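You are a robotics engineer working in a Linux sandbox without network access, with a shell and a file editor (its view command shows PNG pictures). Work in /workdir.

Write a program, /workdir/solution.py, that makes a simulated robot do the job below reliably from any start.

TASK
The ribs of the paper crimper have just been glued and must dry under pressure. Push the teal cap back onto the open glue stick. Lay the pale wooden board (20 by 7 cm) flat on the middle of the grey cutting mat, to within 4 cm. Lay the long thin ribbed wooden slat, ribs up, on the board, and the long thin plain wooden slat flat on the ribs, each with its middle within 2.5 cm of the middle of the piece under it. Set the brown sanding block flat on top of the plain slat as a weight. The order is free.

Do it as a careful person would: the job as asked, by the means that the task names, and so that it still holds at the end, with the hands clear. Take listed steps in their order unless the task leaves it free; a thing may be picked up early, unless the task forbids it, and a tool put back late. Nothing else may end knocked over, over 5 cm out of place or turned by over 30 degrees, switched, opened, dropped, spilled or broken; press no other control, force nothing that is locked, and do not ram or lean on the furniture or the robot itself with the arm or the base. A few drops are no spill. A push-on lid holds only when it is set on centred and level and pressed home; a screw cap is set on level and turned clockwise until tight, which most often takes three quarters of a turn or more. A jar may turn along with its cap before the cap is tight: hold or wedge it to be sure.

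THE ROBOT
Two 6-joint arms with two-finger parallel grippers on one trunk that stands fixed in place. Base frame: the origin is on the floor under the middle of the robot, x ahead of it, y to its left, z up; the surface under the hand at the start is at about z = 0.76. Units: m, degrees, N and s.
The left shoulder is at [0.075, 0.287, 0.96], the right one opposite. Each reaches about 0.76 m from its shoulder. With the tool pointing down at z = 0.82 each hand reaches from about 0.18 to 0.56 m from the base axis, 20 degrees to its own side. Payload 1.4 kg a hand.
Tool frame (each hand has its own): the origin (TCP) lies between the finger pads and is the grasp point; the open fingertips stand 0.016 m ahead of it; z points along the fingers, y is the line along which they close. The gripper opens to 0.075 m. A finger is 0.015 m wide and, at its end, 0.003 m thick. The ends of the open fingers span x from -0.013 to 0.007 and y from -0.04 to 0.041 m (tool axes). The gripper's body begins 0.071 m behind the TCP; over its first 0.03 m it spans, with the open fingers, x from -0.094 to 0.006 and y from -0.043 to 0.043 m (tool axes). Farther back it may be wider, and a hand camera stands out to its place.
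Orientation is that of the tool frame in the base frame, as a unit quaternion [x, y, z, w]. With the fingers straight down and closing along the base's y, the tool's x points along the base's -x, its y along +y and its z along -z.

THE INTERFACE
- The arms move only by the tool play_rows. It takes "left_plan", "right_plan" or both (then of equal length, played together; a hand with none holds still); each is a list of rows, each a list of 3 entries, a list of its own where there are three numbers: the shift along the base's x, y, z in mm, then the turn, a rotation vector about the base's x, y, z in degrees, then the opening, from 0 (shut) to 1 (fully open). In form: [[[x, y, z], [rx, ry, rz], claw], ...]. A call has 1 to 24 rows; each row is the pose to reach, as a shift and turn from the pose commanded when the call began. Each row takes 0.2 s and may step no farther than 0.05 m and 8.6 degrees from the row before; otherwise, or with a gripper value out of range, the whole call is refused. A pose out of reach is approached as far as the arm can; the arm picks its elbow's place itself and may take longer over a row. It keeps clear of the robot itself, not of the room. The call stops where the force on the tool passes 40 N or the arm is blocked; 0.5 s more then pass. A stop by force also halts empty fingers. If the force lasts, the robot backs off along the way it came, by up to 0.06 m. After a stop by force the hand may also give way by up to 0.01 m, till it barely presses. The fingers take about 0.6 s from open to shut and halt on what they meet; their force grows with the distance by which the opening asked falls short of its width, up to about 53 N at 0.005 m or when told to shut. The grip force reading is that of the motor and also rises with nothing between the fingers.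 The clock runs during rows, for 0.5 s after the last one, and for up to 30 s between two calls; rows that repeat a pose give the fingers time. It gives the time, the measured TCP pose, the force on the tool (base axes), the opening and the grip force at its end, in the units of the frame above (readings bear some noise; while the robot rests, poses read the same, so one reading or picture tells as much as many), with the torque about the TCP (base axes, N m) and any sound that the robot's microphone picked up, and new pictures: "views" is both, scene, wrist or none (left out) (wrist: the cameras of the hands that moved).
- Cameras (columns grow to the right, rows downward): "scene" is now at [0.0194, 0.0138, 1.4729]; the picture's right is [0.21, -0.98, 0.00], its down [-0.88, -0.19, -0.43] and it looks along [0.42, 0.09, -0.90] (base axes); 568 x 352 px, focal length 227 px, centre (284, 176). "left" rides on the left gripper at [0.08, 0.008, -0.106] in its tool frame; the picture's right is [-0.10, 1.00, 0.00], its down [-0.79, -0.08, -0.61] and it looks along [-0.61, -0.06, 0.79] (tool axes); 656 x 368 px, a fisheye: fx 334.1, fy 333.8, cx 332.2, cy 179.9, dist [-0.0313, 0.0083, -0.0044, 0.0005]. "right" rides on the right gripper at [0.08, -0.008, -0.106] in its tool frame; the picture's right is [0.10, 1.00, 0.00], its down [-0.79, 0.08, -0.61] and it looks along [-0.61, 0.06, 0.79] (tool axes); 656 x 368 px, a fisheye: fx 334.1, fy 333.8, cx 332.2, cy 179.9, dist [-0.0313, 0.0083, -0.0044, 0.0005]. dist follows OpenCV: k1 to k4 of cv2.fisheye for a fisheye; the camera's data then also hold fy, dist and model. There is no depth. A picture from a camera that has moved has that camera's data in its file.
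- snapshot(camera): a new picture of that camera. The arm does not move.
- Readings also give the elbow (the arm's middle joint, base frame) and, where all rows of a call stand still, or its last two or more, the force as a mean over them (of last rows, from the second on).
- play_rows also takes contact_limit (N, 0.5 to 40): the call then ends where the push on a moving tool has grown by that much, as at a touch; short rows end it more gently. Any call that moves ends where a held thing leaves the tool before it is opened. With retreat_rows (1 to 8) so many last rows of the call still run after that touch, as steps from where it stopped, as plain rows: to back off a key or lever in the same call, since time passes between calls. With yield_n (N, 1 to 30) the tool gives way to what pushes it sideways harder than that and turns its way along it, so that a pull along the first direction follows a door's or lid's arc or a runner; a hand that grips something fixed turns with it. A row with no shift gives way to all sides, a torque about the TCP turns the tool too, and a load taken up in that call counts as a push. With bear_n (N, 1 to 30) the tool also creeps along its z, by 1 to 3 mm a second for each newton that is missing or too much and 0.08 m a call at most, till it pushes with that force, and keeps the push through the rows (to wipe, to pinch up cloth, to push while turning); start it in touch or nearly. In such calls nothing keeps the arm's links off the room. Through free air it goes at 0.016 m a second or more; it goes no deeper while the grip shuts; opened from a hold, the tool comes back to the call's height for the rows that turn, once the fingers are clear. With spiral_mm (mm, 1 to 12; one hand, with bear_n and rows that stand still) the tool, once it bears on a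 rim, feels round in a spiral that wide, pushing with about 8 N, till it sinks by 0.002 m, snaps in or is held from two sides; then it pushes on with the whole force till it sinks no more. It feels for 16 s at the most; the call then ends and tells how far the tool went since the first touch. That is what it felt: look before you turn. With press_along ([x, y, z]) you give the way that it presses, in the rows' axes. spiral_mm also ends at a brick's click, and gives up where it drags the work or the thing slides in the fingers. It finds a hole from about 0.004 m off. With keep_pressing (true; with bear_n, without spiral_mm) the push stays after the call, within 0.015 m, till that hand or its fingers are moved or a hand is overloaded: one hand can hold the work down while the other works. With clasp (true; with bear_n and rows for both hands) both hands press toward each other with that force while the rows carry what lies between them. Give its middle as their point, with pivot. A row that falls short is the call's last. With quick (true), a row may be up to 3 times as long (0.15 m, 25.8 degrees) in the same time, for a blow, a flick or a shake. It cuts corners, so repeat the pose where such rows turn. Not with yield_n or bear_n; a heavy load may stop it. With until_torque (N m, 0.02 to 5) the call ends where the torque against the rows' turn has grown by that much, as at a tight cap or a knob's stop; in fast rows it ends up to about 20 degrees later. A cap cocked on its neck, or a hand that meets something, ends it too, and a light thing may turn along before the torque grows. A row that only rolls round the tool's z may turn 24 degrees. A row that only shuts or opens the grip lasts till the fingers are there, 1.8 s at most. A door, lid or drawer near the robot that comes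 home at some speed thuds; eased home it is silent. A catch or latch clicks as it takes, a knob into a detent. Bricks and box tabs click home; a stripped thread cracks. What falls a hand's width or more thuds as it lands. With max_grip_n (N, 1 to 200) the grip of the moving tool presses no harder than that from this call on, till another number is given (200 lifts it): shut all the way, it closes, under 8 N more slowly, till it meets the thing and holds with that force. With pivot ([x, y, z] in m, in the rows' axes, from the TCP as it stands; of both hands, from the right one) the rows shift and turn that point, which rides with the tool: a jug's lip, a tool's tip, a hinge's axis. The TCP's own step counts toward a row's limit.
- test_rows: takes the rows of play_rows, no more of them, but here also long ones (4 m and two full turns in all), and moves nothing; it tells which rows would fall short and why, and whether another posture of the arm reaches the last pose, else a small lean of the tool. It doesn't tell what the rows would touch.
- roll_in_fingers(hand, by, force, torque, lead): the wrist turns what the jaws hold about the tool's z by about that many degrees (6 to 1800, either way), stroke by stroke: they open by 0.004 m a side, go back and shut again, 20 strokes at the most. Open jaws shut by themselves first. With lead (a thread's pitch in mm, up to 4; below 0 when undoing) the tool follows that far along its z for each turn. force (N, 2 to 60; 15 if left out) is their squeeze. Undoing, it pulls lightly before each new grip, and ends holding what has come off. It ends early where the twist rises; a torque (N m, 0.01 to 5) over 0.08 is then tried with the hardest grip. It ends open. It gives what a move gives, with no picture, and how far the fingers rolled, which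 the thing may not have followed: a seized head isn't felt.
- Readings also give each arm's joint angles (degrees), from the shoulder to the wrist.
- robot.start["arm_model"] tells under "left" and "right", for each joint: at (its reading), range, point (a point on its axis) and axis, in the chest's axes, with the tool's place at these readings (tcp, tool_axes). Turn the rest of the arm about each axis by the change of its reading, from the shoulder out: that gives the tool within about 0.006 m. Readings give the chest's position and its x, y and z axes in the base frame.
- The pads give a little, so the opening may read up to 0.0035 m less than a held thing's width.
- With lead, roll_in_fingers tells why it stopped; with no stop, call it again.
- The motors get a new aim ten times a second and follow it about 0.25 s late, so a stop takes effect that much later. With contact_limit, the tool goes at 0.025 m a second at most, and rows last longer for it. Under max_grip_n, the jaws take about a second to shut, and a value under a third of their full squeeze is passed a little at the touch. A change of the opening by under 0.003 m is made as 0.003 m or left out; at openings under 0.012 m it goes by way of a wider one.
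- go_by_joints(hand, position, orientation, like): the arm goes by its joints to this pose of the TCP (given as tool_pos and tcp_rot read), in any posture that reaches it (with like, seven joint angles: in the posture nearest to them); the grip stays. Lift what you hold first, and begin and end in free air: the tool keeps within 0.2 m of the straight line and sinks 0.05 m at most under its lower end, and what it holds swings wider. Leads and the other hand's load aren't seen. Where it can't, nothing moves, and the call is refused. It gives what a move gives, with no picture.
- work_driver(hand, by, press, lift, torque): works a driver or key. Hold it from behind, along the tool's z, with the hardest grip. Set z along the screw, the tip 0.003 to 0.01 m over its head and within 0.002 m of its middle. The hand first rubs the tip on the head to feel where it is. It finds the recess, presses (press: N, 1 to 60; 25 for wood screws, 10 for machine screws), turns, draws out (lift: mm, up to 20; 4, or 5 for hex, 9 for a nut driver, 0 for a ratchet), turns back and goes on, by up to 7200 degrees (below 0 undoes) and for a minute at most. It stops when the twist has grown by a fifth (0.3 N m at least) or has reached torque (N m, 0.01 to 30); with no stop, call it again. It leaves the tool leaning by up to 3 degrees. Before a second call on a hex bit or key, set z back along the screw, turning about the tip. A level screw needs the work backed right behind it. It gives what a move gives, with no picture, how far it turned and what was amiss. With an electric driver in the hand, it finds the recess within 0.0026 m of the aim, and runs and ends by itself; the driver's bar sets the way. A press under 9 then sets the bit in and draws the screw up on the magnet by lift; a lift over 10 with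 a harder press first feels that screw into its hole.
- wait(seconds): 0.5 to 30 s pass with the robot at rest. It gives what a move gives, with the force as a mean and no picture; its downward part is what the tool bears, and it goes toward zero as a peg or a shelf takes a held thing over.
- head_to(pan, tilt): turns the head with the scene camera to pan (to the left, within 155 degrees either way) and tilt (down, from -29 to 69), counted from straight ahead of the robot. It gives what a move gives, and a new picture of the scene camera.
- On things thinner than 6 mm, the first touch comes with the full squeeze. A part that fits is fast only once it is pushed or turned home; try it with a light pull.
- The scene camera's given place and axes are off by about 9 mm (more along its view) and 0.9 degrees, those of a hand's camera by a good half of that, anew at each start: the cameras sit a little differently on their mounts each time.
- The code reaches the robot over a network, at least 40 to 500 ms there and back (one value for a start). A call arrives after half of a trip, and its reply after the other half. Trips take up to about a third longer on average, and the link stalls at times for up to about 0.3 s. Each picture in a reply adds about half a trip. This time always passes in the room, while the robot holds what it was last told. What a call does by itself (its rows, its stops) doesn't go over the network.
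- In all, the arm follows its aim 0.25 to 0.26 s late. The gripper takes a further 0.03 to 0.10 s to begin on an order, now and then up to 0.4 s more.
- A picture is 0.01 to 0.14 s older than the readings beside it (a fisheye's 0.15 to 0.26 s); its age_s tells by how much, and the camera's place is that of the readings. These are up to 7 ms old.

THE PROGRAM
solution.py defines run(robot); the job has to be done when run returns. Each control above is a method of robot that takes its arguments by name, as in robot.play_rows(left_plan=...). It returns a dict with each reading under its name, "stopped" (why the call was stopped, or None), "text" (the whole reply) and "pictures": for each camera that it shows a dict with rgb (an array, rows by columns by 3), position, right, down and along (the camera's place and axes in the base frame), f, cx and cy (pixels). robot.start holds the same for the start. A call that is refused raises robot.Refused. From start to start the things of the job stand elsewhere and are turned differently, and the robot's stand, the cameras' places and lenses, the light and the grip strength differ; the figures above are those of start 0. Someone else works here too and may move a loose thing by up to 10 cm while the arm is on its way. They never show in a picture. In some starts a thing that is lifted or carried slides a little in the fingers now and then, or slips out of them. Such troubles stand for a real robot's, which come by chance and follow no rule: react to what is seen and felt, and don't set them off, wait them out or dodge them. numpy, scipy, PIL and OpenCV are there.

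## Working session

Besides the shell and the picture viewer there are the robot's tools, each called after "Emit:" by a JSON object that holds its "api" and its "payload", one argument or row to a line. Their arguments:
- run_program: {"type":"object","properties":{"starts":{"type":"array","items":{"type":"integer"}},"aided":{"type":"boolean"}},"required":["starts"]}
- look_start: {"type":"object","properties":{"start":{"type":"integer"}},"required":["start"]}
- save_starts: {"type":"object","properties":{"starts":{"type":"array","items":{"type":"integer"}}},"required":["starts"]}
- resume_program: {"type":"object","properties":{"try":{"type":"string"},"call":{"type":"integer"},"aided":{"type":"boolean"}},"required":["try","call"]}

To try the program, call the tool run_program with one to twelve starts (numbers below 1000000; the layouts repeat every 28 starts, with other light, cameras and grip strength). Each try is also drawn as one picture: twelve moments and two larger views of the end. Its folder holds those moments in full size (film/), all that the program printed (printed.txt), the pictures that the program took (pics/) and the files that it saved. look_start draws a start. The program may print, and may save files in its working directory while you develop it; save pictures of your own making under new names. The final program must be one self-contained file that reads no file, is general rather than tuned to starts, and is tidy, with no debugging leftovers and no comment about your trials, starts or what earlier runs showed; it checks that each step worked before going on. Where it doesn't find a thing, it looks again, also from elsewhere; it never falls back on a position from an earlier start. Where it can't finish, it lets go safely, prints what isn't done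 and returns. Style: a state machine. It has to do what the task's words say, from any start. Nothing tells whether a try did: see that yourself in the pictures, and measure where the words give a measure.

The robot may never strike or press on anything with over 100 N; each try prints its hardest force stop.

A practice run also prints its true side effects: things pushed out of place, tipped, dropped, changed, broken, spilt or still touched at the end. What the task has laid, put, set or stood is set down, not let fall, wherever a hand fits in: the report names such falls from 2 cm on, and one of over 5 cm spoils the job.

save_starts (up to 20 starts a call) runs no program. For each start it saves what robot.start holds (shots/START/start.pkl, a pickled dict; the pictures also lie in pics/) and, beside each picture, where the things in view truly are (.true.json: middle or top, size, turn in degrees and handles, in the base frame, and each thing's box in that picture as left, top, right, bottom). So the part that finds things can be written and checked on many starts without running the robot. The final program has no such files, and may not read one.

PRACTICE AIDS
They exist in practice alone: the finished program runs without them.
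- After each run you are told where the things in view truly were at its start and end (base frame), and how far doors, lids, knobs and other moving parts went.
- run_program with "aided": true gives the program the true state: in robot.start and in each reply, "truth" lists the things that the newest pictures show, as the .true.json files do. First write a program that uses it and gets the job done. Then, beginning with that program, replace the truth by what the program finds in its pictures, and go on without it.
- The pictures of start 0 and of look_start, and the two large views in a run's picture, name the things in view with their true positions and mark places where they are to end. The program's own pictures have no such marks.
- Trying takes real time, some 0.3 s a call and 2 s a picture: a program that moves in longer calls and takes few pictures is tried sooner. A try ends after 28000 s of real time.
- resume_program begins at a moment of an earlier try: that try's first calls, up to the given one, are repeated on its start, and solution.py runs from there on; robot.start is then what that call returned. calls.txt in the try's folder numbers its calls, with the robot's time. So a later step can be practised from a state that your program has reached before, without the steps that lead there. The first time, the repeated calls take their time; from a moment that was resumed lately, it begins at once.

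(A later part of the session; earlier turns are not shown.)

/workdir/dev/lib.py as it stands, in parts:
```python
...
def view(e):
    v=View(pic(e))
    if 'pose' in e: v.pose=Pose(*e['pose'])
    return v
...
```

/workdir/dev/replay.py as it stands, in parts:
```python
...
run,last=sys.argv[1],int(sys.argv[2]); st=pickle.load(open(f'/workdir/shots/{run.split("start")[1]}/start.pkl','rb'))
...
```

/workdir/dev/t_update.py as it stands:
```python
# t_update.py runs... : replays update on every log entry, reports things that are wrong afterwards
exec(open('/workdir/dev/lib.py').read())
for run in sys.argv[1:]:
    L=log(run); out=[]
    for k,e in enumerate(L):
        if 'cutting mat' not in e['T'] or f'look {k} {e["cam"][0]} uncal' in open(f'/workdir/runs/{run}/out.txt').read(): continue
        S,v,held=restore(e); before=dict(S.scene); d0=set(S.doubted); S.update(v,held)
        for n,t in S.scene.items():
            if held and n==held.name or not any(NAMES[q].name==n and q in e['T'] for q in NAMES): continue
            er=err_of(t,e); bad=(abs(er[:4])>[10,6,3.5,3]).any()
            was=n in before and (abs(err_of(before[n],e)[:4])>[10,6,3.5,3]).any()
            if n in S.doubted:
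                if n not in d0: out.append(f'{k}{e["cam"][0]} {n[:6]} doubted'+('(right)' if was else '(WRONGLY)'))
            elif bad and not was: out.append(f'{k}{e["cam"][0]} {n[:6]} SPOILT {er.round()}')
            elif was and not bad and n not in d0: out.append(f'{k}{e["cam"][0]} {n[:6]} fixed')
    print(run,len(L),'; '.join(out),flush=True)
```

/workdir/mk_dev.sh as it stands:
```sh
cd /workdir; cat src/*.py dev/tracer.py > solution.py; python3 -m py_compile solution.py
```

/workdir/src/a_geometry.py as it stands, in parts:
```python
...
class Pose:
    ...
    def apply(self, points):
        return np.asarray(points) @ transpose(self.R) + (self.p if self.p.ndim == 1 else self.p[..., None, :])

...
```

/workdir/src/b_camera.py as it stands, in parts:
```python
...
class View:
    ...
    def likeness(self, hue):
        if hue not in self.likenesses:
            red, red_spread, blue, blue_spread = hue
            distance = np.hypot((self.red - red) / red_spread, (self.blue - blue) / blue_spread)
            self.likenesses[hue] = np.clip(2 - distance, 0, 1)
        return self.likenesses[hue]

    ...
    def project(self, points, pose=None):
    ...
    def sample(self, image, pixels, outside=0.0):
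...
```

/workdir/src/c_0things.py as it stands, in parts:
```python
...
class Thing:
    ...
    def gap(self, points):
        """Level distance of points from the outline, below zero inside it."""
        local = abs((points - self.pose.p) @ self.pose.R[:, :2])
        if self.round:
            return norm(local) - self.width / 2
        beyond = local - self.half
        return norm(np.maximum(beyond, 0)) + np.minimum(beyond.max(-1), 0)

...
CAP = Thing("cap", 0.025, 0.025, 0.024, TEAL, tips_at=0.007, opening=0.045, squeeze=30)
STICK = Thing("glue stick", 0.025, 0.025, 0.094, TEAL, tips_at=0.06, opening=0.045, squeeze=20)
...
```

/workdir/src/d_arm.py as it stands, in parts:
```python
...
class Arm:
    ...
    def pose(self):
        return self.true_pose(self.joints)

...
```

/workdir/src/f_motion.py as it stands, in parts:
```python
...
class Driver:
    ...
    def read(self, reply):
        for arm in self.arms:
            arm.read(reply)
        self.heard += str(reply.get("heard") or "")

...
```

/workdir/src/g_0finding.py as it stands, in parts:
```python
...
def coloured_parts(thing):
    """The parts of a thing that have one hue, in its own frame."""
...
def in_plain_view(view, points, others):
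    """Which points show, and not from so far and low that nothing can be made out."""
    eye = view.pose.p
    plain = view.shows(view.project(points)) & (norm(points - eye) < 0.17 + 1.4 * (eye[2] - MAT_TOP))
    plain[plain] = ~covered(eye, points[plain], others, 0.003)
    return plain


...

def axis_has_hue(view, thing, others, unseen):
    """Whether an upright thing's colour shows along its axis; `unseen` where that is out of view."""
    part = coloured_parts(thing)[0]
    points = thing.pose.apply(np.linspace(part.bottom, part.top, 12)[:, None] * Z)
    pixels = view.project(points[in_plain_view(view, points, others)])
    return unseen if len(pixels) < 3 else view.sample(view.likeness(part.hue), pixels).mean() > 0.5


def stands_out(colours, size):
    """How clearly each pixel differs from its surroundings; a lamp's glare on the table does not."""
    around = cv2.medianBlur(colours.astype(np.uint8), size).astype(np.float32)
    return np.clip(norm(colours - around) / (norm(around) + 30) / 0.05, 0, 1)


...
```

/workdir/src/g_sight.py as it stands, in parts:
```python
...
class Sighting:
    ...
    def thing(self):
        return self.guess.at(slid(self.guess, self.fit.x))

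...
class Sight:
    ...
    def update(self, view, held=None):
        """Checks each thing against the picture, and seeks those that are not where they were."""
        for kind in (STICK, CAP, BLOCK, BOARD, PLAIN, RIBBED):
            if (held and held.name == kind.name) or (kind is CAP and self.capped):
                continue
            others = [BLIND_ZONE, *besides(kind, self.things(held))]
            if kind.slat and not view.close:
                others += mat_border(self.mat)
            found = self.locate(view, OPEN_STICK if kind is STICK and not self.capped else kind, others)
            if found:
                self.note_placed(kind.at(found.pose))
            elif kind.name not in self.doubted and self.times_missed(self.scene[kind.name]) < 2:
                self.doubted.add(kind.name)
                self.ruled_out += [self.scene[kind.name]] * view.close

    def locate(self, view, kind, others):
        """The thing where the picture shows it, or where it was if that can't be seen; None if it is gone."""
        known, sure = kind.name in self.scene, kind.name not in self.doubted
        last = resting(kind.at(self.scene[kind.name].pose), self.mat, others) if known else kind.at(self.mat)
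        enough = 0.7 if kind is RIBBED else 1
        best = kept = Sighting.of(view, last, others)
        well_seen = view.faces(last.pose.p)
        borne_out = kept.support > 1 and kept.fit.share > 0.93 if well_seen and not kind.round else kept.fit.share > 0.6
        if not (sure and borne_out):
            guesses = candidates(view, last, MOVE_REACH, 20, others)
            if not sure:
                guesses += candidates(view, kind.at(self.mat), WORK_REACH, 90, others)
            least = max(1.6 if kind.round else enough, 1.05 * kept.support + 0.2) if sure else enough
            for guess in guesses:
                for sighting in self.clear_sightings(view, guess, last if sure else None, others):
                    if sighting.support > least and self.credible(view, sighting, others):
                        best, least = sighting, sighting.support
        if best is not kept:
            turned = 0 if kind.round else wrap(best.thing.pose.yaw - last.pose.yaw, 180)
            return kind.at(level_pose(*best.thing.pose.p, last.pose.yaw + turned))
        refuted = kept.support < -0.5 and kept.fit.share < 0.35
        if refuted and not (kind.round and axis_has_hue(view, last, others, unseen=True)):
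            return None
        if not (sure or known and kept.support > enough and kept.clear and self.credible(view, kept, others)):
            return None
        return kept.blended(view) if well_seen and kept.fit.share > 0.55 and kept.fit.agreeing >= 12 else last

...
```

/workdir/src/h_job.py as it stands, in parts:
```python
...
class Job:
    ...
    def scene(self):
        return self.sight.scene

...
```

View /tmp/m.png

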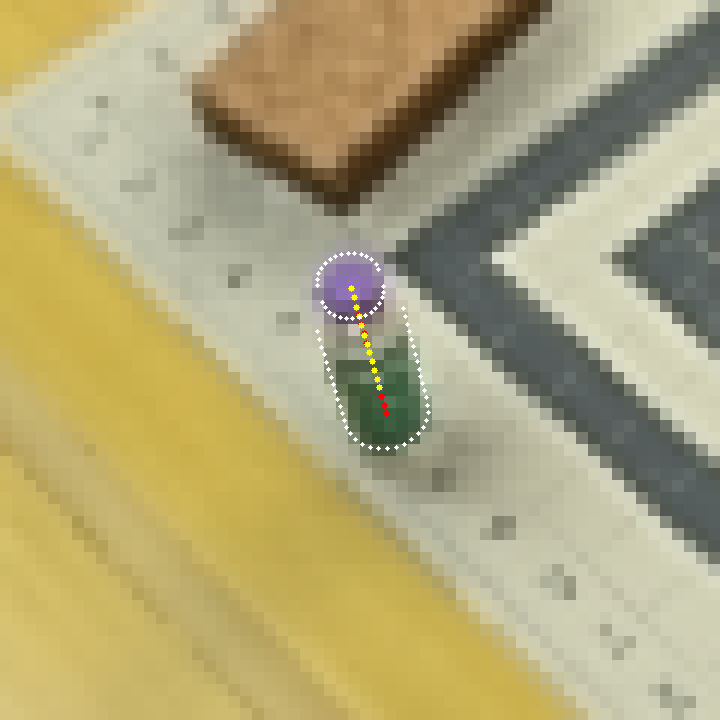

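```bash
cd /workdir; rm -rf old/src_ctx9; cp -r src old/src_ctx9; python3 - <<'E'
import re
p='/workdir/src/g_0finding.py'; s=open(p).read()
old=s[s.index('def axis_has_hue'):s.index('def stands_out')]
new='''def axis_has_hue(view, thing, others, unseen):
    """Whether an upright thing's colours show along its axis; `unseen` where that is out of view."""
    parts = coloured_parts(thing)
    points = thing.pose.apply(np.linspace(parts[0].bottom, parts[0].top, 12)[:, None] * Z)
    pixels = view.project(points[in_plain_view(view, points, others)])
    if len(pixels) < 3:
        return unseen
    return sum(view.sample(view.likeness(part.hue), pixels).mean() for part in parts) > 0.5


'''
s=s.replace(old,new); open(p,'w').write(s)
p='/workdir/src/g_sight.py'; s=open(p).read()
s=s.replace('''            if (held and held.name == kind.name) or (kind is CAP and self.capped):
                continue
''','''            if (held and held.name == kind.name) or (kind is CAP and not self.cap_can_be_told()):
                continue
''')
s=s.replace('''    def locate(self, view, kind, others):
''','''    def cap_can_be_told(self):
        """The glue stick's label passes for the cap as long as the stick's own place is not known."""
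        return not self.capped and STICK.name not in self.doubted

    def locate(self, view, kind, others):
''')
s=s.replace('''        refuted = kept.support < -0.5 and kept.fit.share < 0.35
''','''        if kind is CAP and self.scene[STICK.name].gap(last.pose.p) < 0.008:
            return None
        refuted = kept.support < -0.5 and kept.fit.share < 0.35
''')
open(p,'w').write(s)
E
python3 dev/replay.py 033_start127 30 30; grep -l "cap is not held" runs/*/out.txt runs/*/printed.txt | head -20; cat dev/lib.py; cat dev/summ.sh; cat dev/tracer.py
```

```text
       glue stick [0.439 0.139 0.762] sup 4.72 share 0.92 n 71 True
       cap [ 0.319 -0.032  0.762] sup 3.20 share 0.98 n 42 True
4 scene {'glue': array([0.439, 0.139, 0.762]), 'cap': array([ 0.319, -0.032,  0.762])} []
5 scene {'glue': array([0.439, 0.139, 0.762]), 'cap': array([ 0.319, -0.032,  0.762])} []
6 scene {'glue': array([0.439, 0.139, 0.762]), 'cap': array([ 0.319, -0.032,  0.762])} []
10 right {'glue': array([0.439, 0.139, 0.762]), 'cap': array([ 0.319, -0.032,  0.762])} []
19 left {'glue': array([0.438, 0.139, 0.762]), 'cap': array([ 0.319, -0.032,  0.762])} []
24 left {'glue': array([0.438, 0.139, 0.762]), 'cap': array([ 0.319, -0.032,  0.762])} []
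30 left {'glue': array([0.438, 0.14 , 0.762]), 'cap': array([ 0.319, -0.032,  0.762])} []
runs/013_start4/out.txt
runs/013_start4/printed.txt
runs/033_start127/printed.txt
import sys,json,pickle,time,glob
exec(''.join(open(f).read() for f in sorted(glob.glob('/workdir/src/[a-g]_*.py'))))
np.set_printoptions(precision=3,suppress=True,linewidth=200)
NAMES={'scrap board':BOARD,'three-rib crimper slat':RIBBED,'spare slat':PLAIN,'sanding block':BLOCK,'glue stick':STICK,'glue stick cap':CAP}
def log(run): return pickle.load(open(f'/workdir/runs/{run}/log.pkl','rb'))
def pic(e):
    p=dict(e['pic']); p['rgb']=cv2.imdecode(np.frombuffer(p['rgb'],np.uint8),1); return p
def view(e):
    v=View(pic(e))
    if 'pose' in e: v.pose=Pose(*e['pose'])
    return v
def true_mat(e):
    t=e['T']['cutting mat']; return level_pose(*t['centre'][:2],MAT_TOP,t['yaw'])
def true_scene(e):
    out={}
    for n,th in NAMES.items():
        if n in e['T']:
            t=e['T'][n]; z=t['centre'][2]-(.089 if th is STICK else th.height)/2
            out[th.name]=th.at(level_pose(*t['centre'][:2],z,t['yaw']))
    return out
def dots(im,px,col,sc):
    for p in px.reshape(-1,2):
        if np.all(abs(p)<3000): cv2.circle(im,tuple(int(round(c)) for c in (p+.5)*sc*4-2),3,col,-1,cv2.LINE_AA,2)
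def big(e,sc): return cv2.resize(pic(e)['rgb'],None,fx=sc,fy=sc,interpolation=cv2.INTER_CUBIC)
def save(ims,cols,path='/tmp/m.png'):
    h=max(i.shape[0] for i in ims); w=max(i.shape[1] for i in ims)
    ims=[cv2.copyMakeBorder(i,0,h-i.shape[0],0,w-i.shape[1],0) for i in ims]
    while len(ims)%cols: ims.append(ims[0]*0)
    cv2.imwrite(path,np.vstack([np.hstack(ims[i:i+cols]) for i in range(0,len(ims),cols)])[...,::-1])
def restore(e):
    """Sight state before the picture, the prepared view, the held thing"""
    S=Sight(None); S.mat=Pose(*e['mat']); S.capped=e['capped']; S.doubted=set(e['doubted']); S.whites=dict(e['whites'])
    S.scene={n:KINDS[n].at(Pose(*p)) for n,p in e['scene'].items()}
    v=view(e); v.hidden=np.unpackbits(e['hidden'])[:v.light.size].reshape(v.light.shape).astype(np.float32)
    held=e['held'] and KINDS[e['held'][0]].at(Pose(*e['tool'])@Pose(*e['held'][1:]).inverse())
    S.balance(v,e['cam'],S.things(held)); return S,v,held
def truth_of(name,e):
    k=next(k for k,v in NAMES.items() if v.name==name); mat=Pose(*e['mat']); t=e['T'][k]; tm=true_mat(e)
    return mat@level_pose(0,0,0,round((tm.yaw-mat.yaw)/180)*180)@tm.inverse()@level_pose(*t['centre'],t['yaw']),t.get('tilt',0)
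def err_of(th,e):
    p,tilt=truth_of(th.name,e); c=th.pose.apply([0,0,(.089 if th.name==STICK.name else th.height)/2])
    return np.r_[(c-p.p)@(np.eye(3) if th.round else p.R)*1e3,0 if th.round else wrap(th.pose.yaw-p.yaw,180),tilt]
for r in runs/$1_*; do echo "$r: $(grep -c '^==' $r/out.txt) transfers; $(grep 'disturbed\|^!!' $r/out.txt | tr -s ' ' | cut -c1-110 | tr '\n' ';') maxj $(grep -o ' j[0-9.]*' $r/out.txt | tail -n +5 | tr -d ' j' | sort -n | tail -2 | tr '\n' ' ') doubts $(grep -c "\['" $r/out.txt)"; done


# ======================= development only
import pickle,time
np.set_printoptions(precision=3,suppress=True,linewidth=200)
NAMES={'scrap board':BOARD,'three-rib crimper slat':RIBBED,'spare slat':PLAIN,'sanding block':BLOCK,'glue stick':STICK,'glue stick cap':CAP}
OUT=open('out.txt','w'); LOG=[]; STATE=['']; TRUTH={}; LASTPIC={}; JOB=[]; CLOCK=[0,0]
def say(*a): print(*a,file=OUT,flush=True)
class Spy:
    def __init__(s,robot):
        s.r=robot; s.start=robot.start; s.Refused=robot.Refused; s.note(robot.start)
    def note(s,r):
        s.fresh=[t['name'] for t in r.get('truth') or [] if 'centre' in t and 'size' in t]
        TRUTH.update({t['name']:t for t in r.get('truth') or [] if 'centre' in t and 'size' in t})
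        LASTPIC.update(r.get('pictures') or {}); CLOCK[0]=r.get('time_s',CLOCK[0])
    def __getattr__(s,n):
        def call(**k):
            CLOCK[1]+=1; r=getattr(s.r,n)(**k); s.note(r); return r
        return call
def _true(name,S):
    k=next(k for k,v in NAMES.items() if v.name==name)
    if k not in TRUTH or 'cutting mat' not in TRUTH: return None
    t,m=TRUTH[k],TRUTH['cutting mat']; tm=level_pose(*m['centre'][:2],MAT_TOP,m['yaw'])
    return S.mat@level_pose(0,0,0,round((tm.yaw-S.mat.yaw)/180)*180)@tm.inverse()@level_pose(*t['centre'],t['yaw']),t.get('tilt',0)
def _err(th,S):
    r=_true(th.name,S)
    if r is None: return None
    c=th.pose.apply([0,0,(.089 if th.name==STICK.name else th.height)/2]); ax=np.eye(3) if th.round else r[0].R
    return np.r_[(c-r[0].p)@ax*1e3,0 if th.round else wrap(th.pose.yaw-r[0].yaw,180),r[1]]
REG=[None]; _register=register
def register(*a,**k):
    REG[0]=_register(*a,**k); return REG[0]
_read=Arm.read
def _rd(self,reply):
    _read(self,reply); self.force=np.array(reply[f'{self.name}_wrist_force'])
Arm.read=_rd
def _wrap():
    for st in State:
        n=st.name.lower()
        if hasattr(Job,n):
            def w(self,f=getattr(Job,n),n=n):
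                STATE[0]=n; t0=time.time(); JOB[:]=[self]
                try: r=f(self)
                except Exception as e: say('!!',n,repr(e),'call',CLOCK[1]); raise
                if n=='decide' and r is State.APPROACH:
                    t=self.transfer; a=tool_angles(t.grasp.R)
                    say(f'== {t.thing.name} {t.arm.name} tilt {a[1]:.0f} lean {a[2]:.0f} off {t.grasp.p[0]*np.cos(np.radians(a[0]))*1e3:.0f} cost {t.cost:.1f}',t.thing.pose.p,'%.0f'%t.thing.pose.yaw,'->',t.target.p,'%.0f'%t.target.yaw,'%.0fs'%(time.time()-t0),'t=%.0f call %d'%tuple(CLOCK))
                if n=='approach' and r is State.DECIDE: say('   disturbed',[(t.name,round(displacement(t,self.scene[t.name])*1e3)) for t in self.moved()])
                if n=='set_down':
                    t=self.transfer; g=self.place_pose(); a=t.arm.pose
                    if t.thing.slat: say('   touch',((a.p-g.p)@turn(Z,tool_angles(g.R)[0])*1e3).round(1),'tips %.1f'%((a.p[2]-tips_below(a.R,.02)-t.target.p[2])*1e3),'F',t.arm.force)
                if n=='release':
                    t=self.transfer; e=_err(t.thing.at(t.target),self.sight)
                    if e is not None: say('   placed (target-true)',e.round(1))
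                return r
            setattr(Job,n,w)
    def entry(S,cam,view,held,arm):
        pic=dict(LASTPIC[cam]); pic['rgb']=cv2.imencode('.png',np.asarray(pic['rgb'],np.uint8))[1].tobytes()
        e=dict(tag=STATE[0],cam=cam,pic=pic,T=dict(TRUTH),pose=(view.pose.p,view.pose.R),capped=S.capped,mat=(S.mat.p,S.mat.R),call=CLOCK[1],
               scene={n:(t.pose.p,t.pose.R) for n,t in S.scene.items()},doubted=set(S.doubted),hidden=np.packbits(view.hidden>.5),whites=dict(S.whites),held=None)
        if arm:
            c=arm.camera_in_tool(); e.update(tool=(arm.pose.p,arm.pose.R),mount=(c.p,c.R),opening=arm.opening,joints=arm.joints)
            if held: g=JOB[0].transfer.grasp; e['held']=(held.name,g.p,g.R); e['exact']=True
        LOG.append(e); return len(LOG)-1
    NOTE=['']
    f3=Arm.learn
    def learn(self,view,mat,things):
        p0=self.pose; f3(self,view,mat,things); j=self.pose.minus(p0); f=REG[0]
        NOTE[0]=f'{f.agreeing}/{f.expected} j{norm(j[:3])*1e3:.1f}'
    Arm.learn=learn
    f4=Sight.hand_view
    def hv(self,arm,held=None):
        v=f4(self,arm,held); v.k=entry(self,arm.name,v,held,arm); v.cam=arm.name
        if not arm.calibrated: say('   look',v.k,arm.name[0],'uncalibrated',NOTE[0])
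        return v
    Sight.hand_view=hv
    f6=Sight.place_head
    def ph(self,view):
        ok=f6(self,view); NOTE[0]=''
        if self.mat is not None: view.k=entry(self,'scene',view,None,None); view.cam='scene'
        if not ok: say('   head not placed')
        return ok
    Sight.place_head=ph
    f5=Sight.update
    def up(self,view,held=None):
        before=dict(self.scene); f5(self,view,held); o=[]; j=JOB[0]
        for n,t in self.scene.items():
            if held and n==held.name: t=held
            elif n in before and displacement(before[n],t)>.006: o.append(f'~{n[:6]}{displacement(before[n],t)*1e3:.0f}')
            e=_err(t,self); cur=j.transfer and j.transfer.thing.name==n
            if e is not None and (cur or (abs(e)>[10,6,3.5,3,3]).any()): o.append(f'{"*" if cur else ""}{n[:6]}{e.round(1 if cur else 0)}')
        if held: o.append('op%.1f'%(j.transfer.arm.opening*1e3))
        say('   look',view.k,view.cam[0],STATE[0][:5],NOTE[0],*o,self.missing() or '')
    Sight.update=up
    f0=Driver.touch_down
    def td(self,arm,goal,deepest):
        r=f0(self,arm,goal,deepest); say('   touch',((arm.pose.p-goal.p)@turn(Z,tool_angles(goal.R)[0])*1e3).round(1),'aim depth %.1f'%((arm.true_pose(arm.aim).p[2]-goal.p[2])*1e3),'F',arm.force); return r
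    Driver.touch_down=td
    f2=Driver.press
    def pr(self,arm,pose,more):
        f2(self,arm,pose,more); say('   press',((arm.pose.p-pose.p)@turn(Z,tool_angles(pose.R)[0])*1e3).round(1),(arm.aim-arm.joints).round(1)[1:4],'F',arm.force)
    Driver.press=pr
    f1=Driver.read
    def rd(self,reply):
        f1(self,reply)
        if reply.get('heard') or reply.get('stopped'): say('   HEARD/STOP',STATE[0],reply.get('heard'),reply.get('stopped'),reply['time_s'],[a.force for a in self.arms],[a.opening for a in self.arms])
    Driver.read=rd
_wrap()
def run(robot):
    try: Job(Spy(robot)).run()
    finally: pickle.dump(LOG,open('log.pkl','wb')); say('end t=%.0f call %d'%tuple(CLOCK))
_recover=Job.recover
def _rec(self):
    if self.setbacks>=2 and not self.transfer and getattr(self,'idle',0)>=1: return State.GIVE_UP
    self.idle=0 if self.transfer else getattr(self,'idle',0)+1
    return _recover(self)
Job.recover=_rec
```

```bash
cd /workdir; grep -h "not held\|swung\|held up\|no way\|not found\|did not\|does not\|has been moved" runs/0[12]*/printed.txt runs/03*/printed.txt | sed 's/[0-9]* mm/N mm/' | sort | uniq -c | sort -rn | head -40; grep -n "not held" -B6 runs/013_start4/out.txt | head -30; (time python3 dev/t_update.py 032_start108 032_start114 032_start115 032_start116 2>&1) | cut -c1-400
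```

```text
     29 SURVEY: the right hand finds no way
     28 DECIDE: there is no way to move the plain slat
     28 DECIDE: there is no way to move the glue stick
     16 SEARCH: not found: plain slat
     15 SEARCH: not found: ribbed slat
     15 SEARCH: not found: glue stick
     15 DECIDE: there is no way to move the ribbed slat
     15 DECIDE: there is no way to build the stack
     13 RECOVER: there is no way to carry the plain slat
      4 PRESS_CAP: the cap does not go over the glue stick's neck
      3 GRASP: the plain slat is not held: the fingers are N mm apart
      3 CARRY: there is no way to carry the ribbed slat
      2 SET_DOWN: the glue stick was held up over its place
      2 GRASP: the ribbed slat is not held: the fingers are N mm apart
      2 GRASP: the cap is not held: the fingers are N mm apart
      2 CARRY: there is no way to carry the plain slat
      2 CARRY: the plain slat has swung in the fingers
      2 CARRY: the glue stick has been moved
      1 SET_DOWN: the sanding block was held up over its place
      1 SET_DOWN: the ribbed slat has been moved
      1 RELEASE: the right hand finds no way
      1 GRASP: the sanding block is not held: the fingers are N mm apart
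      1 GRASP: the glue stick has been moved
      1 GRASP: the fingers were held up over the ribbed slat
      1 GRASP: the board is not held: the fingers are N mm apart
      1 CARRY: the ribbed slat has swung in the fingers
17-   touch [-1.5  1.1 -0.2] aim depth -9.1 F [-0.3  1.8  4.8]
18-   look 12 l survey 252 / 406 jump [-0.8  0.5 -0.5  0.1  0.1  0.1]
19-   look 13 r survey 486 / 418 jump [-0.1 -0.  -0.1  0.  -0.  -0. ]
20-== cap left tilt 20 lean 0 off -4 cost 0.4 [ 0.331 -0.005  0.762] -45 -> [0.544 0.087 0.832] -45 5s
21-   look 14 l approach 210 / 373 jump [-0.1 -0.1  0.1  0.  -0.   0. ]
22-   look 15 l approach 152 / 392 jump [-0.2 -0.  -0.4  0.1  0.1 -0.1]
23:!! grasp Trouble('the cap is not held: the fingers are 0 mm apart')
032_start108 51 
032_start114 52 0s ribbed SPOILT [20.  2.  0. -0.  0.]; 5r ribbed fixed
032_start115 61 1r ribbed doubted(WRONGLY)
032_start116 54 22r ribbed fixed
real	2m25.190s
user	2m59.201s
sys	0m1.212s
```

```bash
cd /workdir; sh mk_dev.sh; python3 -c "import ast;ast.parse(open('solution.py').read())"
```

```text
(no output)
```

Emit:
{"api": "run_program", "payload": {
  "starts": [137,138,139,140,141,142,143,144,155,156,162,164],
  "aided": true
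}}

```text
start 137: the program ran to its end; ended at 523 s after 244 calls; force stops 0; side effects: none; picture: runs/038_start137/film.png
truly, at the start (base frame, m): glue stick middle [0.48, -0.098, 0.806], turned -66.0 degrees; scrap board middle [0.384, -0.218, 0.768], turned 87.0 degrees; cutting mat top [0.482, -0.088, 0.762], turned -45.0 degrees; three-rib crimper slat middle [0.664, -0.231, 0.762], turned 45.0 degrees; spare slat middle [0.401, 0.127, 0.762], turned 45.0 degrees; sanding block middle [0.527, 0.127, 0.777], turned 57.0 degrees; glue stick cap middle [0.297, -0.127, 0.774], turned -45.0 degrees; cutting mat middle [0.482, -0.088, 0.761], turned -45.0 degrees
truly, at the end (base frame, m): glue stick middle [0.475, -0.135, 0.806], turned -67.0 degrees; scrap board middle [0.461, -0.07, 0.768], turned -9.0 degrees; cutting mat top [0.482, -0.088, 0.762], turned -45.0 degrees; three-rib crimper slat middle [0.461, -0.07, 0.776], turned -8.0 degrees; spare slat middle [0.461, -0.07, 0.78], turned -8.0 degrees; sanding block middle [0.463, -0.071, 0.797], turned -9.0 degrees; glue stick cap middle [0.475, -0.135, 0.844], turned -105.0 degrees; cutting mat middle [0.482, -0.088, 0.761], turned -45.0 degrees
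truly, parts that move: pen button slides from 0 (shut) to 5 (open) mm: -0 at the start, -0 to -0 on the way, -0 at the end; spring clamp arm turns from 0 (shut) to 36 (open) degrees: -0 at the start, -0 to -0 on the way, -0 at the end; spring clamp arm turns from 0 (shut) to 36 (open) degrees: -0 at the start, -0 to -0 on the way, -0 at the end; spring clamp arm turns from 0 (shut) to 36 (open) degrees: -0 at the start, -0 to -0 on the way, -0 at the end
Done: the cap is on, and the board, both slats and the block are stacked on the mat.

start 138: the program ran to its end; ended at 531 s after 258 calls; force stops 0; side effects: none; picture: runs/038_start138/film.png
truly, at the start (base frame, m): glue stick middle [0.508, 0.059, 0.806], turned -134.0 degrees; scrap board middle [0.492, -0.066, 0.768], turned 111.0 degrees; cutting mat top [0.482, -0.017, 0.762], turned -45.0 degrees; three-rib crimper slat middle [0.687, -0.148, 0.762], turned 45.0 degrees; spare slat middle [0.441, 0.25, 0.762], turned 45.0 degrees; sanding block middle [0.608, 0.109, 0.777], turned 96.0 degrees; glue stick cap middle [0.297, -0.057, 0.774], turned -45.0 degrees; cutting mat middle [0.482, -0.017, 0.761], turned -45.0 degrees
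truly, at the end (base frame, m): glue stick middle [0.508, 0.059, 0.806], turned -134.0 degrees; scrap board middle [0.463, -0.036, 0.768], turned -29.0 degrees; three-rib crimper slat middle [0.463, -0.037, 0.776], turned -29.0 degrees; spare slat middle [0.463, -0.037, 0.78], turned -29.0 degrees; sanding block middle [0.46, -0.035, 0.797], turned 151.0 degrees
truly, parts that move: pen button slides from 0 (shut) to 5 (open) mm: -0 at the start, -0 to -0 on the way, -0 at the end; spring clamp arm turns from 0 (shut) to 36 (open) degrees: -0 at the start, -0 to -0 on the way, -0 at the end; spring clamp arm turns from 0 (shut) to 36 (open) degrees: -0 at the start, -0 to -0 on the way, -0 at the end; spring clamp arm turns from 0 (shut) to 36 (open) degrees: -0 at the start, -0 to -0 on the way, -0 at the end
Done: the cap is on, and the board, both slats and the block are stacked on the mat.

start 139: the program ran to its end; ended at 555 s after 257 calls; force stops 0; side effects: none; picture: runs/038_start139/film.png
truly, at the start (base frame, m): glue stick middle [0.349, 0.006, 0.806], turned 163.0 degrees; scrap board middle [0.479, -0.122, 0.768], turned 72.0 degrees; cutting mat top [0.482, -0.017, 0.762], turned -45.0 degrees; three-rib crimper slat middle [0.743, -0.203, 0.762], turned 45.0 degrees; spare slat middle [0.283, 0.192, 0.762], turned 45.0 degrees; sanding block middle [0.462, 0.075, 0.777], turned -67.0 degrees; glue stick cap middle [0.297, -0.057, 0.774], turned -45.0 degrees; cutting mat middle [0.482, -0.017, 0.761], turned -45.0 degrees; ballpoint pen middle [0.665, -0.406, 0.768], turned -144.0 degrees
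truly, at the end (base frame, m): glue stick middle [0.35, 0.007, 0.806], turned 163.0 degrees; scrap board middle [0.482, -0.017, 0.768], turned 111.0 degrees; cutting mat top [0.484, -0.016, 0.762], turned -45.0 degrees; three-rib crimper slat middle [0.481, -0.018, 0.776], turned 111.0 degrees; spare slat middle [0.444, 0.08, 0.78], turned 111.0 degrees; sanding block middle [0.476, -0.007, 0.797], turned -69.0 degrees; glue stick cap middle [0.35, 0.007, 0.844], turned -133.0 degrees
truly, parts that move: pen button slides from 0 (shut) to 5 (open) mm: -0 at the start, -0 to -0 on the way, -0 at the end; spring clamp arm turns from 0 (shut) to 36 (open) degrees: -0 at the start, -0 to -0 on the way, -0 at the end; spring clamp arm turns from 0 (shut) to 36 (open) degrees: -0 at the start, -0 to -0 on the way, -0 at the end; spring clamp arm turns from 0 (shut) to 36 (open) degrees: -0 at the start, -0 to -0 on the way, -0 at the end
Done: the cap is on, and the board, both slats and the block are stacked on the mat.

start 140: the program ran to its end; ended at 454 s after 239 calls; force stops 0; side effects: none; picture: runs/038_start140/film.png
truly, at the start (base frame, m): glue stick middle [0.377, -0.049, 0.806], turned -26.0 degrees; scrap board middle [0.427, -0.136, 0.768], turned -153.0 degrees; cutting mat top [0.446, 0.019, 0.762], turned -45.0 degrees; three-rib crimper slat middle [0.612, -0.062, 0.762], turned 45.0 degrees; spare slat middle [0.359, 0.261, 0.762], turned 45.0 degrees; sanding block middle [0.443, 0.122, 0.777], turned 43.0 degrees; glue stick cap middle [0.262, -0.021, 0.774], turned -45.0 degrees; cutting mat middle [0.446, 0.019, 0.761], turned -45.0 degrees
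truly, at the end (base frame, m): glue stick middle [0.378, -0.049, 0.806], turned -26.0 degrees; scrap board middle [0.456, 0.028, 0.768], turned 161.0 degrees; three-rib crimper slat middle [0.457, 0.029, 0.776], turned -19.0 degrees; spare slat middle [0.455, 0.03, 0.78], turned -20.0 degrees; sanding block middle [0.454, 0.031, 0.797], turned -20.0 degrees; glue stick cap middle [0.378, -0.049, 0.844], turned 1.0 degrees; ballpoint pen middle [0.629, -0.371, 0.768], turned -144.0 degrees; finished prop bag middle [0.601, 0.53, 0.783]
truly, parts that move: pen button slides from 0 (shut) to 5 (open) mm: -0 at the start, -0 to -0 on the way, -0 at the end; spring clamp arm turns from 0 (shut) to 36 (open) degrees: -0 at the start, -0 to -0 on the way, -0 at the end; spring clamp arm turns from 0 (shut) to 36 (open) degrees: -0 at the start, -0 to -0 on the way, -0 at the end; spring clamp arm turns from 0 (shut) to 36 (open) degrees: -0 at the start, -0 to -0 on the way, -0 at the end
Done: the cap is on, and the board, both slats and the block are stacked on the mat.

start 141: the program ran to its end; ended at 451 s after 227 calls; force stops 0; side effects: none; picture: runs/038_start141/film.png
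truly, at the start (base frame, m): glue stick middle [0.392, 0.072, 0.806], turned -90.0 degrees; scrap board middle [0.482, -0.166, 0.768], turned 35.0 degrees; cutting mat top [0.517, 0.019, 0.762], turned -45.0 degrees; three-rib crimper slat middle [0.731, -0.16, 0.762], turned 45.0 degrees; spare slat middle [0.385, 0.142, 0.762], turned 45.0 degrees; sanding block middle [0.598, 0.078, 0.777], turned 16.0 degrees; glue stick cap middle [0.332, -0.021, 0.774], turned -45.0 degrees; cutting mat middle [0.517, 0.019, 0.761], turned -45.0 degrees
truly, at the end (base frame, m): glue stick middle [0.392, 0.072, 0.806], turned -90.0 degrees; scrap board middle [0.503, 0.019, 0.768], turned 100.0 degrees; three-rib crimper slat middle [0.503, 0.019, 0.776], turned 100.0 degrees; spare slat middle [0.503, 0.018, 0.78], turned -81.0 degrees; sanding block middle [0.504, 0.018, 0.797], turned -80.0 degrees; glue stick cap middle [0.392, 0.072, 0.844], turned -45.0 degrees
truly, parts that move: pen button slides from 0 (shut) to 5 (open) mm: -0 at the start, -0 to -0 on the way, -0 at the end; spring clamp arm turns from 0 (shut) to 36 (open) degrees: -0 at the start, -0 to -0 on the way, -0 at the end; spring clamp arm turns from 0 (shut) to 36 (open) degrees: -0 at the start, -0 to -0 on the way, -0 at the end; spring clamp arm turns from 0 (shut) to 36 (open) degrees: -0 at the start, -0 to -0 on the way, -0 at the end
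Done: the cap is on, and the board, both slats and the block are stacked on the mat.

start 142: the program ran to its end; ended at 482 s after 217 calls; force stops 0; side effects: none; picture: runs/038_start142/film.png
truly, at the start (base frame, m): glue stick middle [0.283, -0.107, 0.806], turned 60.0 degrees; scrap board middle [0.457, -0.165, 0.768], turned 50.0 degrees; cutting mat top [0.482, -0.017, 0.762], turned -45.0 degrees; three-rib crimper slat middle [0.583, -0.164, 0.762], turned 45.0 degrees; spare slat middle [0.32, 0.089, 0.762], turned 45.0 degrees; sanding block middle [0.477, 0.091, 0.777], turned -21.0 degrees; glue stick cap middle [0.297, -0.057, 0.774], turned -45.0 degrees; cutting mat middle [0.482, -0.017, 0.761], turned -45.0 degrees; ballpoint pen middle [0.665, -0.406, 0.768], turned -144.0 degrees
truly, at the end (base frame, m): glue stick middle [0.285, -0.11, 0.806], turned 61.0 degrees; scrap board middle [0.482, -0.019, 0.768], turned 1.0 degrees; three-rib crimper slat middle [0.483, -0.019, 0.776], turned 1.0 degrees; spare slat middle [0.483, -0.019, 0.78], turned 1.0 degrees; sanding block middle [0.48, -0.02, 0.797], turned 1.0 degrees; glue stick cap middle [0.285, -0.11, 0.844], turned -60.0 degrees
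truly, parts that move: pen button slides from 0 (shut) to 5 (open) mm: -0 at the start, -0 to -0 on the way, -0 at the end; spring clamp arm turns from 0 (shut) to 36 (open) degrees: -0 at the start, -0 to -0 on the way, -0 at the end
Done: the cap is on, and the board, both slats and the block are stacked on the mat.

start 143: the program ran to its end; ended at 499 s after 252 calls; force stops 0; side effects: none; picture: runs/038_start143/film.png
truly, at the start (base frame, m): glue stick middle [0.513, 0.105, 0.806], turned -107.0 degrees; scrap board middle [0.488, -0.066, 0.768], turned 58.0 degrees; cutting mat top [0.517, 0.019, 0.762], turned -45.0 degrees; three-rib crimper slat middle [0.616, -0.278, 0.762], turned 45.0 degrees; spare slat middle [0.379, 0.205, 0.762], turned 45.0 degrees; sanding block middle [0.598, 0.21, 0.777], turned 81.0 degrees; glue stick cap middle [0.332, -0.021, 0.774], turned -45.0 degrees; cutting mat middle [0.517, 0.019, 0.761], turned -45.0 degrees
truly, at the end (base frame, m): glue stick middle [0.513, 0.105, 0.806], turned -107.0 degrees; scrap board middle [0.517, 0.005, 0.768], turned 1.0 degrees; three-rib crimper slat middle [0.516, 0.005, 0.776], turned 1.0 degrees; spare slat middle [0.517, 0.004, 0.78], turned 1.0 degrees; sanding block middle [0.515, 0.005, 0.797], turned -179.0 degrees
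truly, parts that move: pen button slides from 0 (shut) to 5 (open) mm: -0 at the start, -0 to -0 on the way, -0 at the end; spring clamp arm turns from 0 (shut) to 36 (open) degrees: -0 at the start, -0 to -0 on the way, -0 at the end; spring clamp arm turns from 0 (shut) to 36 (open) degrees: -0 at the start, -0 to -0 on the way, -0 at the end; spring clamp arm turns from 0 (shut) to 36 (open) degrees: -0 at the start, -0 to -0 on the way, -0 at the end
Done: the cap is on, and the board, both slats and the block are stacked on the mat.

start 144: the program ran to its end; ended at 483 s after 222 calls; force stops 0; side effects: none; picture: runs/038_start144/film.png
truly, at the start (base frame, m): glue stick middle [0.544, 0.087, 0.806], turned 154.0 degrees; scrap board middle [0.45, -0.146, 0.768], turned -33.0 degrees; cutting mat top [0.517, 0.019, 0.762], turned -45.0 degrees; three-rib crimper slat middle [0.601, -0.197, 0.762], turned 45.0 degrees; spare slat middle [0.346, 0.202, 0.762], turned 45.0 degrees; sanding block middle [0.486, 0.155, 0.777], turned -164.0 degrees; glue stick cap middle [0.332, -0.021, 0.774], turned -45.0 degrees; cutting mat middle [0.517, 0.019, 0.761], turned -45.0 degrees
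truly, at the end (base frame, m): glue stick middle [0.544, 0.087, 0.806], turned 154.0 degrees; scrap board middle [0.506, 0.008, 0.768], turned 10.0 degrees; three-rib crimper slat middle [0.508, 0.009, 0.776], turned 10.0 degrees; spare slat middle [0.511, 0.01, 0.78], turned 9.0 degrees; sanding block middle [0.51, 0.009, 0.797], turned -171.0 degrees
truly, parts that move: pen button slides from 0 (shut) to 5 (open) mm: -0 at the start, -0 to -0 on the way, -0 at the end; spring clamp arm turns from 0 (shut) to 36 (open) degrees: -0 at the start, -0 to -0 on the way, -0 at the end; spring clamp arm turns from 0 (shut) to 36 (open) degrees: -0 at the start, -0 to -0 on the way, -0 at the end; spring clamp arm turns from 0 (shut) to 36 (open) degrees: -0 at the start, -0 to -0 on the way, -0 at the end
Done: the cap is on, and the board, both slats and the block are stacked on the mat.

start 155: the program ran to its end; ended at 465 s after 223 calls; force stops 0; side effects: none; picture: runs/038_start155/film.png
truly, at the start (base frame, m): glue stick middle [0.449, 0.151, 0.806], turned 60.0 degrees; scrap board middle [0.507, -0.051, 0.768], turned -148.0 degrees; cutting mat top [0.517, 0.019, 0.762], turned -45.0 degrees; three-rib crimper slat middle [0.739, -0.04, 0.762], turned 45.0 degrees; spare slat middle [0.392, 0.202, 0.762], turned 45.0 degrees; sanding block middle [0.591, 0.169, 0.777], turned 145.0 degrees; glue stick cap middle [0.332, -0.021, 0.774], turned -45.0 degrees; cutting mat middle [0.517, 0.019, 0.761], turned -45.0 degrees
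truly, at the end (base frame, m): glue stick middle [0.449, 0.151, 0.806], turned 60.0 degrees; scrap board middle [0.517, 0.018, 0.768], turned -169.0 degrees; three-rib crimper slat middle [0.514, 0.017, 0.776], turned 11.0 degrees; spare slat middle [0.517, 0.017, 0.78], turned 10.0 degrees; sanding block middle [0.514, 0.017, 0.797], turned -170.0 degrees; glue stick cap middle [0.449, 0.151, 0.844], turned -45.0 degrees
truly, parts that move: pen button slides from 0 (shut) to 5 (open) mm: -0 at the start, -0 to -0 on the way, -0 at the end; spring clamp arm turns from 0 (shut) to 36 (open) degrees: -0 at the start, -0 to -0 on the way, -0 at the end; spring clamp arm turns from 0 (shut) to 36 (open) degrees: -0 at the start, -0 to -0 on the way, -0 at the end; spring clamp arm turns from 0 (shut) to 36 (open) degrees: -0 at the start, -0 to -0 on the way, -0 at the end
Done: the cap is on, and the board, both slats and the block are stacked on the mat.

start 156: the program ran to its end; ended at 579 s after 268 calls; force stops 0; side effects: none; picture: runs/038_start156/film.png
truly, at the start (base frame, m): glue stick middle [0.47, -0.025, 0.806], turned 40.0 degrees; scrap board middle [0.51, -0.166, 0.768], turned 33.0 degrees; cutting mat top [0.517, -0.052, 0.762], turned -45.0 degrees; three-rib crimper slat middle [0.707, -0.151, 0.762], turned 45.0 degrees; spare slat middle [0.354, 0.139, 0.762], turned 45.0 degrees; sanding block middle [0.503, 0.082, 0.777], turned 144.0 degrees; glue stick cap middle [0.332, -0.092, 0.774], turned -45.0 degrees; cutting mat middle [0.517, -0.052, 0.761], turned -45.0 degrees
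truly, at the end (base frame, m): glue stick middle [0.47, -0.025, 0.806], turned 40.0 degrees; scrap board middle [0.534, -0.071, 0.768], turned 20.0 degrees; cutting mat top [0.517, -0.052, 0.762], turned -45.0 degrees; three-rib crimper slat middle [0.534, -0.07, 0.776], turned 20.0 degrees; spare slat middle [0.532, -0.073, 0.78], turned 20.0 degrees; sanding block middle [0.532, -0.072, 0.797], turned -160.0 degrees; glue stick cap middle [0.47, -0.025, 0.844], turned 0.0 degrees
truly, parts that move: pen button slides from 0 (shut) to 5 (open) mm: -0 at the start, -0 to -0 on the way, -0 at the end; spring clamp arm turns from 0 (shut) to 36 (open) degrees: -0 at the start, -0 to -0 on the way, -0 at the end; spring clamp arm turns from 0 (shut) to 36 (open) degrees: -0 at the start, -0 to -0 on the way, -0 at the end; spring clamp arm turns from 0 (shut) to 36 (open) degrees: -0 at the start, -0 to -0 on the way, -0 at the end
GRASP: the ribbed slat is not held: the fingers are 0 mm apart
Done: the cap is on, and the board, both slats and the block are stacked on the mat.

start 162: the program ran to its end; ended at 427 s after 224 calls; force stops 0; side effects: none; picture: runs/038_start162/film.png
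truly, at the start (base frame, m): glue stick middle [0.367, 0.04, 0.806], turned 40.0 degrees; scrap board middle [0.422, -0.132, 0.768], turned -9.0 degrees; cutting mat top [0.482, -0.017, 0.762], turned -45.0 degrees; three-rib crimper slat middle [0.727, -0.1, 0.762], turned 45.0 degrees; spare slat middle [0.371, 0.202, 0.762], turned 45.0 degrees; sanding block middle [0.459, 0.117, 0.777], turned -15.0 degrees; glue stick cap middle [0.297, -0.056, 0.774], turned -45.0 degrees; cutting mat middle [0.482, -0.017, 0.761], turned -45.0 degrees
truly, at the end (base frame, m): glue stick middle [0.367, 0.041, 0.806], turned 40.0 degrees; scrap board middle [0.479, -0.017, 0.768], turned 21.0 degrees; three-rib crimper slat middle [0.479, -0.017, 0.776], turned 21.0 degrees; spare slat middle [0.477, -0.016, 0.78], turned 20.0 degrees; sanding block middle [0.477, -0.018, 0.797], turned 21.0 degrees; glue stick cap middle [0.367, 0.041, 0.844], turned -105.0 degrees; pen button middle [0.612, -0.445, 0.767], slid to -0.0 (shut 0.0, open 0.005)
truly, parts that move: pen button slides from 0 (shut) to 5 (open) mm: -0 at the start, -0 to -0 on the way, -0 at the end; spring clamp arm turns from 0 (shut) to 36 (open) degrees: -0 at the start, -0 to -0 on the way, -0 at the end; spring clamp arm turns from 0 (shut) to 36 (open) degrees: -0 at the start, -0 to -0 on the way, -0 at the end; spring clamp arm turns from 0 (shut) to 36 (open) degrees: -0 at the start, -0 to -0 on the way, -0 at the end
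Done: the cap is on, and the board, both slats and the block are stacked on the mat.

start 164: the program ran to its end; ended at 410 s after 203 calls; force stops 0; side effects: none; picture: runs/038_start164/film.png
truly, at the start (base frame, m): glue stick middle [0.303, 0.073, 0.806], turned 106.0 degrees; scrap board middle [0.452, -0.104, 0.768], turned -86.0 degrees; cutting mat top [0.446, 0.019, 0.762], turned -45.0 degrees; three-rib crimper slat middle [0.581, -0.194, 0.762], turned 45.0 degrees; spare slat middle [0.38, 0.231, 0.762], turned 45.0 degrees; sanding block middle [0.431, 0.099, 0.777], turned -144.0 degrees; glue stick cap middle [0.262, -0.021, 0.774], turned -45.0 degrees; cutting mat middle [0.446, 0.019, 0.761], turned -45.0 degrees
truly, at the end (base frame, m): glue stick middle [0.304, 0.074, 0.806], turned 106.0 degrees; scrap board middle [0.445, 0.005, 0.768], turned -160.0 degrees; three-rib crimper slat middle [0.445, 0.007, 0.776], turned 19.0 degrees; spare slat middle [0.443, 0.005, 0.78], turned 20.0 degrees; sanding block middle [0.442, 0.005, 0.797], turned -160.0 degrees; glue stick cap middle [0.304, 0.074, 0.844], turned -91.0 degrees; pen button middle [0.576, -0.409, 0.767], slid to -0.0 (shut 0.0, open 0.005); finished prop bag middle [0.601, 0.531, 0.783]; ballpoint pen middle [0.63, -0.37, 0.768], turned -144.0 degrees
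truly, parts that move: spring clamp arm turns from 0 (shut) to 36 (open) degrees: -0 at the start, -0 to -0 on the way, -0 at the end; spring clamp arm turns from 0 (shut) to 36 (open) degrees: -0 at the start, -0 to -0 on the way, -0 at the end; pen button slides from 0 (shut) to 5 (open) mm: -0 at the start, -0 to -0 on the way, -0 at the end; spring clamp arm turns from 0 (shut) to 36 (open) degrees: -0 at the start, -0 to -0 on the way, -0 at the end
Done: the cap is on, and the board, both slats and the block are stacked on the mat.
```

```bash
cd /workdir; sh dev/summ.sh 038; grep -h "tips" runs/038*/out.txt | awk '{for(i=1;i<=NF;i++) if($i=="tips") printf "%s ", $(i+1)}'; echo; sed -n '/== ribbed/,$p' runs/038_start139/out.txt | cut -c1-220
```

```text
runs/038_start137: 6 transfers;  maxj 2.2 3.9  doubts 0
runs/038_start138: 6 transfers;  maxj 4.1 4.8  doubts 0
runs/038_start139: 6 transfers;  maxj 5.0 5.6  doubts 0
runs/038_start140: 6 transfers;  maxj 3.4 4.0  doubts 0
runs/038_start141: 5 transfers;  maxj 2.6 2.8  doubts 0
runs/038_start142: 6 transfers;  disturbed [('plain slat', 19)]; maxj 2.7 4.3  doubts 3
runs/038_start143: 6 transfers;  maxj 2.8 3.1  doubts 0
runs/038_start144: 5 transfers;  maxj 2.0 5.2  doubts 0
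runs/038_start155: 8 transfers;  disturbed [('ribbed slat', 13)]; disturbed [('ribbed slat', 55)]; disturbed [('ribbed slat', 63)]; maxj 3.7 3.8  doubts 0
runs/038_start156: 7 transfers; !! grasp Trouble('the ribbed slat is not held: the fingers are 0 mm apart') call 97; maxj 2.7 5.5  doubts 0
runs/038_start162: 5 transfers;  maxj 2.7 3.0  doubts 0
runs/038_start164: 5 transfers;  maxj 2.5 2.8  doubts 0
3.8 2.7 4.6 3.9 3.9 3.9 3.4 4.8 3.7 5.3 5.1 5.4 3.1 5.3 4.5 3.6 3.8 4.3 4.1 3.4 2.7 3.0 4.0 1.6 
== ribbed slat right tilt 40 lean 0 off -96 cost 3.4 [ 0.733 -0.218  0.76 ] -136 -> [ 0.477 -0.029  0.774] -70 6s t=307 call 134
   look 29 r appro 262/263 j2.4 *ribbed[1.4 1.2 0.5 0.1 0. ] 
   look 30 r appro 187/190 j5.6 *ribbed[3.5 1.6 0.5 0.1 0. ] 
   touch [ 2.  -2.5 -0.2] aim depth -7.4 F [-1.3  0.5  1.9]
   look 31 r grasp 153/158 j0.9 *ribbed[4.7 2.7 1.5 0.7 1. ] op18.2 
   look 32 r carry 240/246 j5.0 *ribbed[ 2.   3.1 -0.6 -0.3  2. ] op18.2 
   look 33 r carry 214/218 j2.5 *ribbed[ 1.4  0.5 -0.8 -0.6  1. ] op18.2 
   look 34 r carry 339/341 j2.3 *ribbed[ 0.  -0.1  0.1 -0.   1. ] op18.2 
   look 35 r carry 412/412 j3.2 *ribbed[-0.  -0.5 -0.3  0.4  0. ] op18.2 
   look 36 r set_d 355/355 j0.5 *ribbed[-0.5 -0.9 -0.3  0.3  0. ] op18.2 
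   touch [-0.1  1.1  3.8] tips 3.9 F [ 1.2 -0.2 -0.5]
   look 37 r relea 412/413 j1.0 *ribbed[-0.4 -0.9  0.5  0.3  0. ] 
   look 38 r relea 337/345 j1.0 ~plain 109 plain [-106.   -2.   -1.    1.    0.] *ribbed[-0.7 -0.5  0.5  0.2  0. ] 
   placed (target-true) [ 0.1 -1.6  0.5  0.3  0. ]
== plain slat left tilt 30 lean 0 off -65 cost 1.6 [0.207 0.111 0.76 ] -136 -> [ 0.476 -0.03   0.779] -70 10s t=379 call 173
   look 39 l appro 196/197 j1.9 *plain [-105.7   -0.9   -0.5    0.3    0. ] 
   look 40 l appro 122/123 j0.8 *plain [-105.7   -0.5   -0.5   -0.     0. ] 
   touch [ 1.  -1.  -0.2] aim depth -6.5 F [-1.7  0.3  7.2]
   look 41 l grasp 109/110 j0.7 *plain [-105.1   -0.3   -0.8   -0.7    0. ] op18.2 
   look 42 l carry 170/170 j1.2 *plain [-104.6   -1.6   -2.2    0.2    0. ] op18.2 
   look 43 l carry 135/135 j0.7 *plain [-105.    -0.5   -2.5   -0.2    0. ] op18.2 
   look 44 l carry 120/121 j1.6 *plain [-104.3    0.8   -1.8   -0.5    0. ] op18.2 
   look 45 l carry 209/209 j1.0 *plain [-105.1   -1.    -1.7    0.3    0. ] op18.2 
   look 46 l carry 364/366 j1.8 *plain [-105.2    0.5   -2.1   -0.6    0. ] op18.2 
   look 47 l set_d 352/354 j0.1 *plain [-105.7   -0.7   -2.2    0.     0. ] op18.2 
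   touch [0.7 0.5 2.6] tips 3.9 F [ 0.2 -1.   2.3]
   look 48 l relea 363/364 j0.9 ~plain 15 *plain [-91.6  -0.7   0.5  -0.1   0. ] 
   look 49 l relea 382/387 j1.2 *plain [-94.4  -0.7   0.5  -0.2   0. ] 
   placed (target-true) [-105.4    0.1    0.5    0.2    0. ]
== sanding block left tilt 20 lean 0 off -4 cost 0.1 [0.533 0.15  0.762] -62 -> [ 0.473 -0.02   0.782] -71 1s t=481 call 221
   look 50 l appro 358/364 j2.8 *sandin[ 0.4  0.7  0.  -0.1  0. ] plain [-94.  -1.   0.  -0.   0.] 
   look 51 l appro 339/344 j1.5 *sandin[-1.2  0.6  0.  -0.1  0. ] plain [-94.  -1.   0.  -0.   0.] 
   look 52 l grasp 221/228 j1.1 *sandin[ 1.1  0.5 -0.9  0.   1. ] plain [-94.  -1.   0.  -0.   0.] op61.2 
   look 53 l carry 206/209 j2.2 *sandin[ 0.4  0.8 -0.4 -0.4  1. ] plain [-94.  -1.   0.  -0.   0.] op61.2 
   look 54 l carry 193/194 j0.9 *sandin[ 0.6  0.6 -0.4 -0.2  0. ] plain [-94.  -1.   0.  -0.   0.] op61.2 
   look 55 l set_d 193/195 j1.0 *sandin[ 0.1  0.8 -0.3  0.   0. ] plain [-94.  -1.   0.  -0.   0.] op61.2 
   touch [-1.5 -0.3 -1.5] aim depth -12.4 F [-4.1  1.8  2.7]
   look 56 l relea 265/268 j1.2 *sandin[-0.9  0.5  0.  -0.3  0. ] plain [-94.  -1.   0.  -0.   0.] 
   look 57 l relea 371/378 j2.1 *sandin[-0.3  0.4  0.  -0.4  0. ] plain [-96.  -1.   0.  -0.   0.] 
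   placed (target-true) [ 1.7  1.7  0.  -0.2  0. ]
   look 58 s confi  plain [-96.  -1.   0.  -0.   0.] 
end t=555 call 257
```

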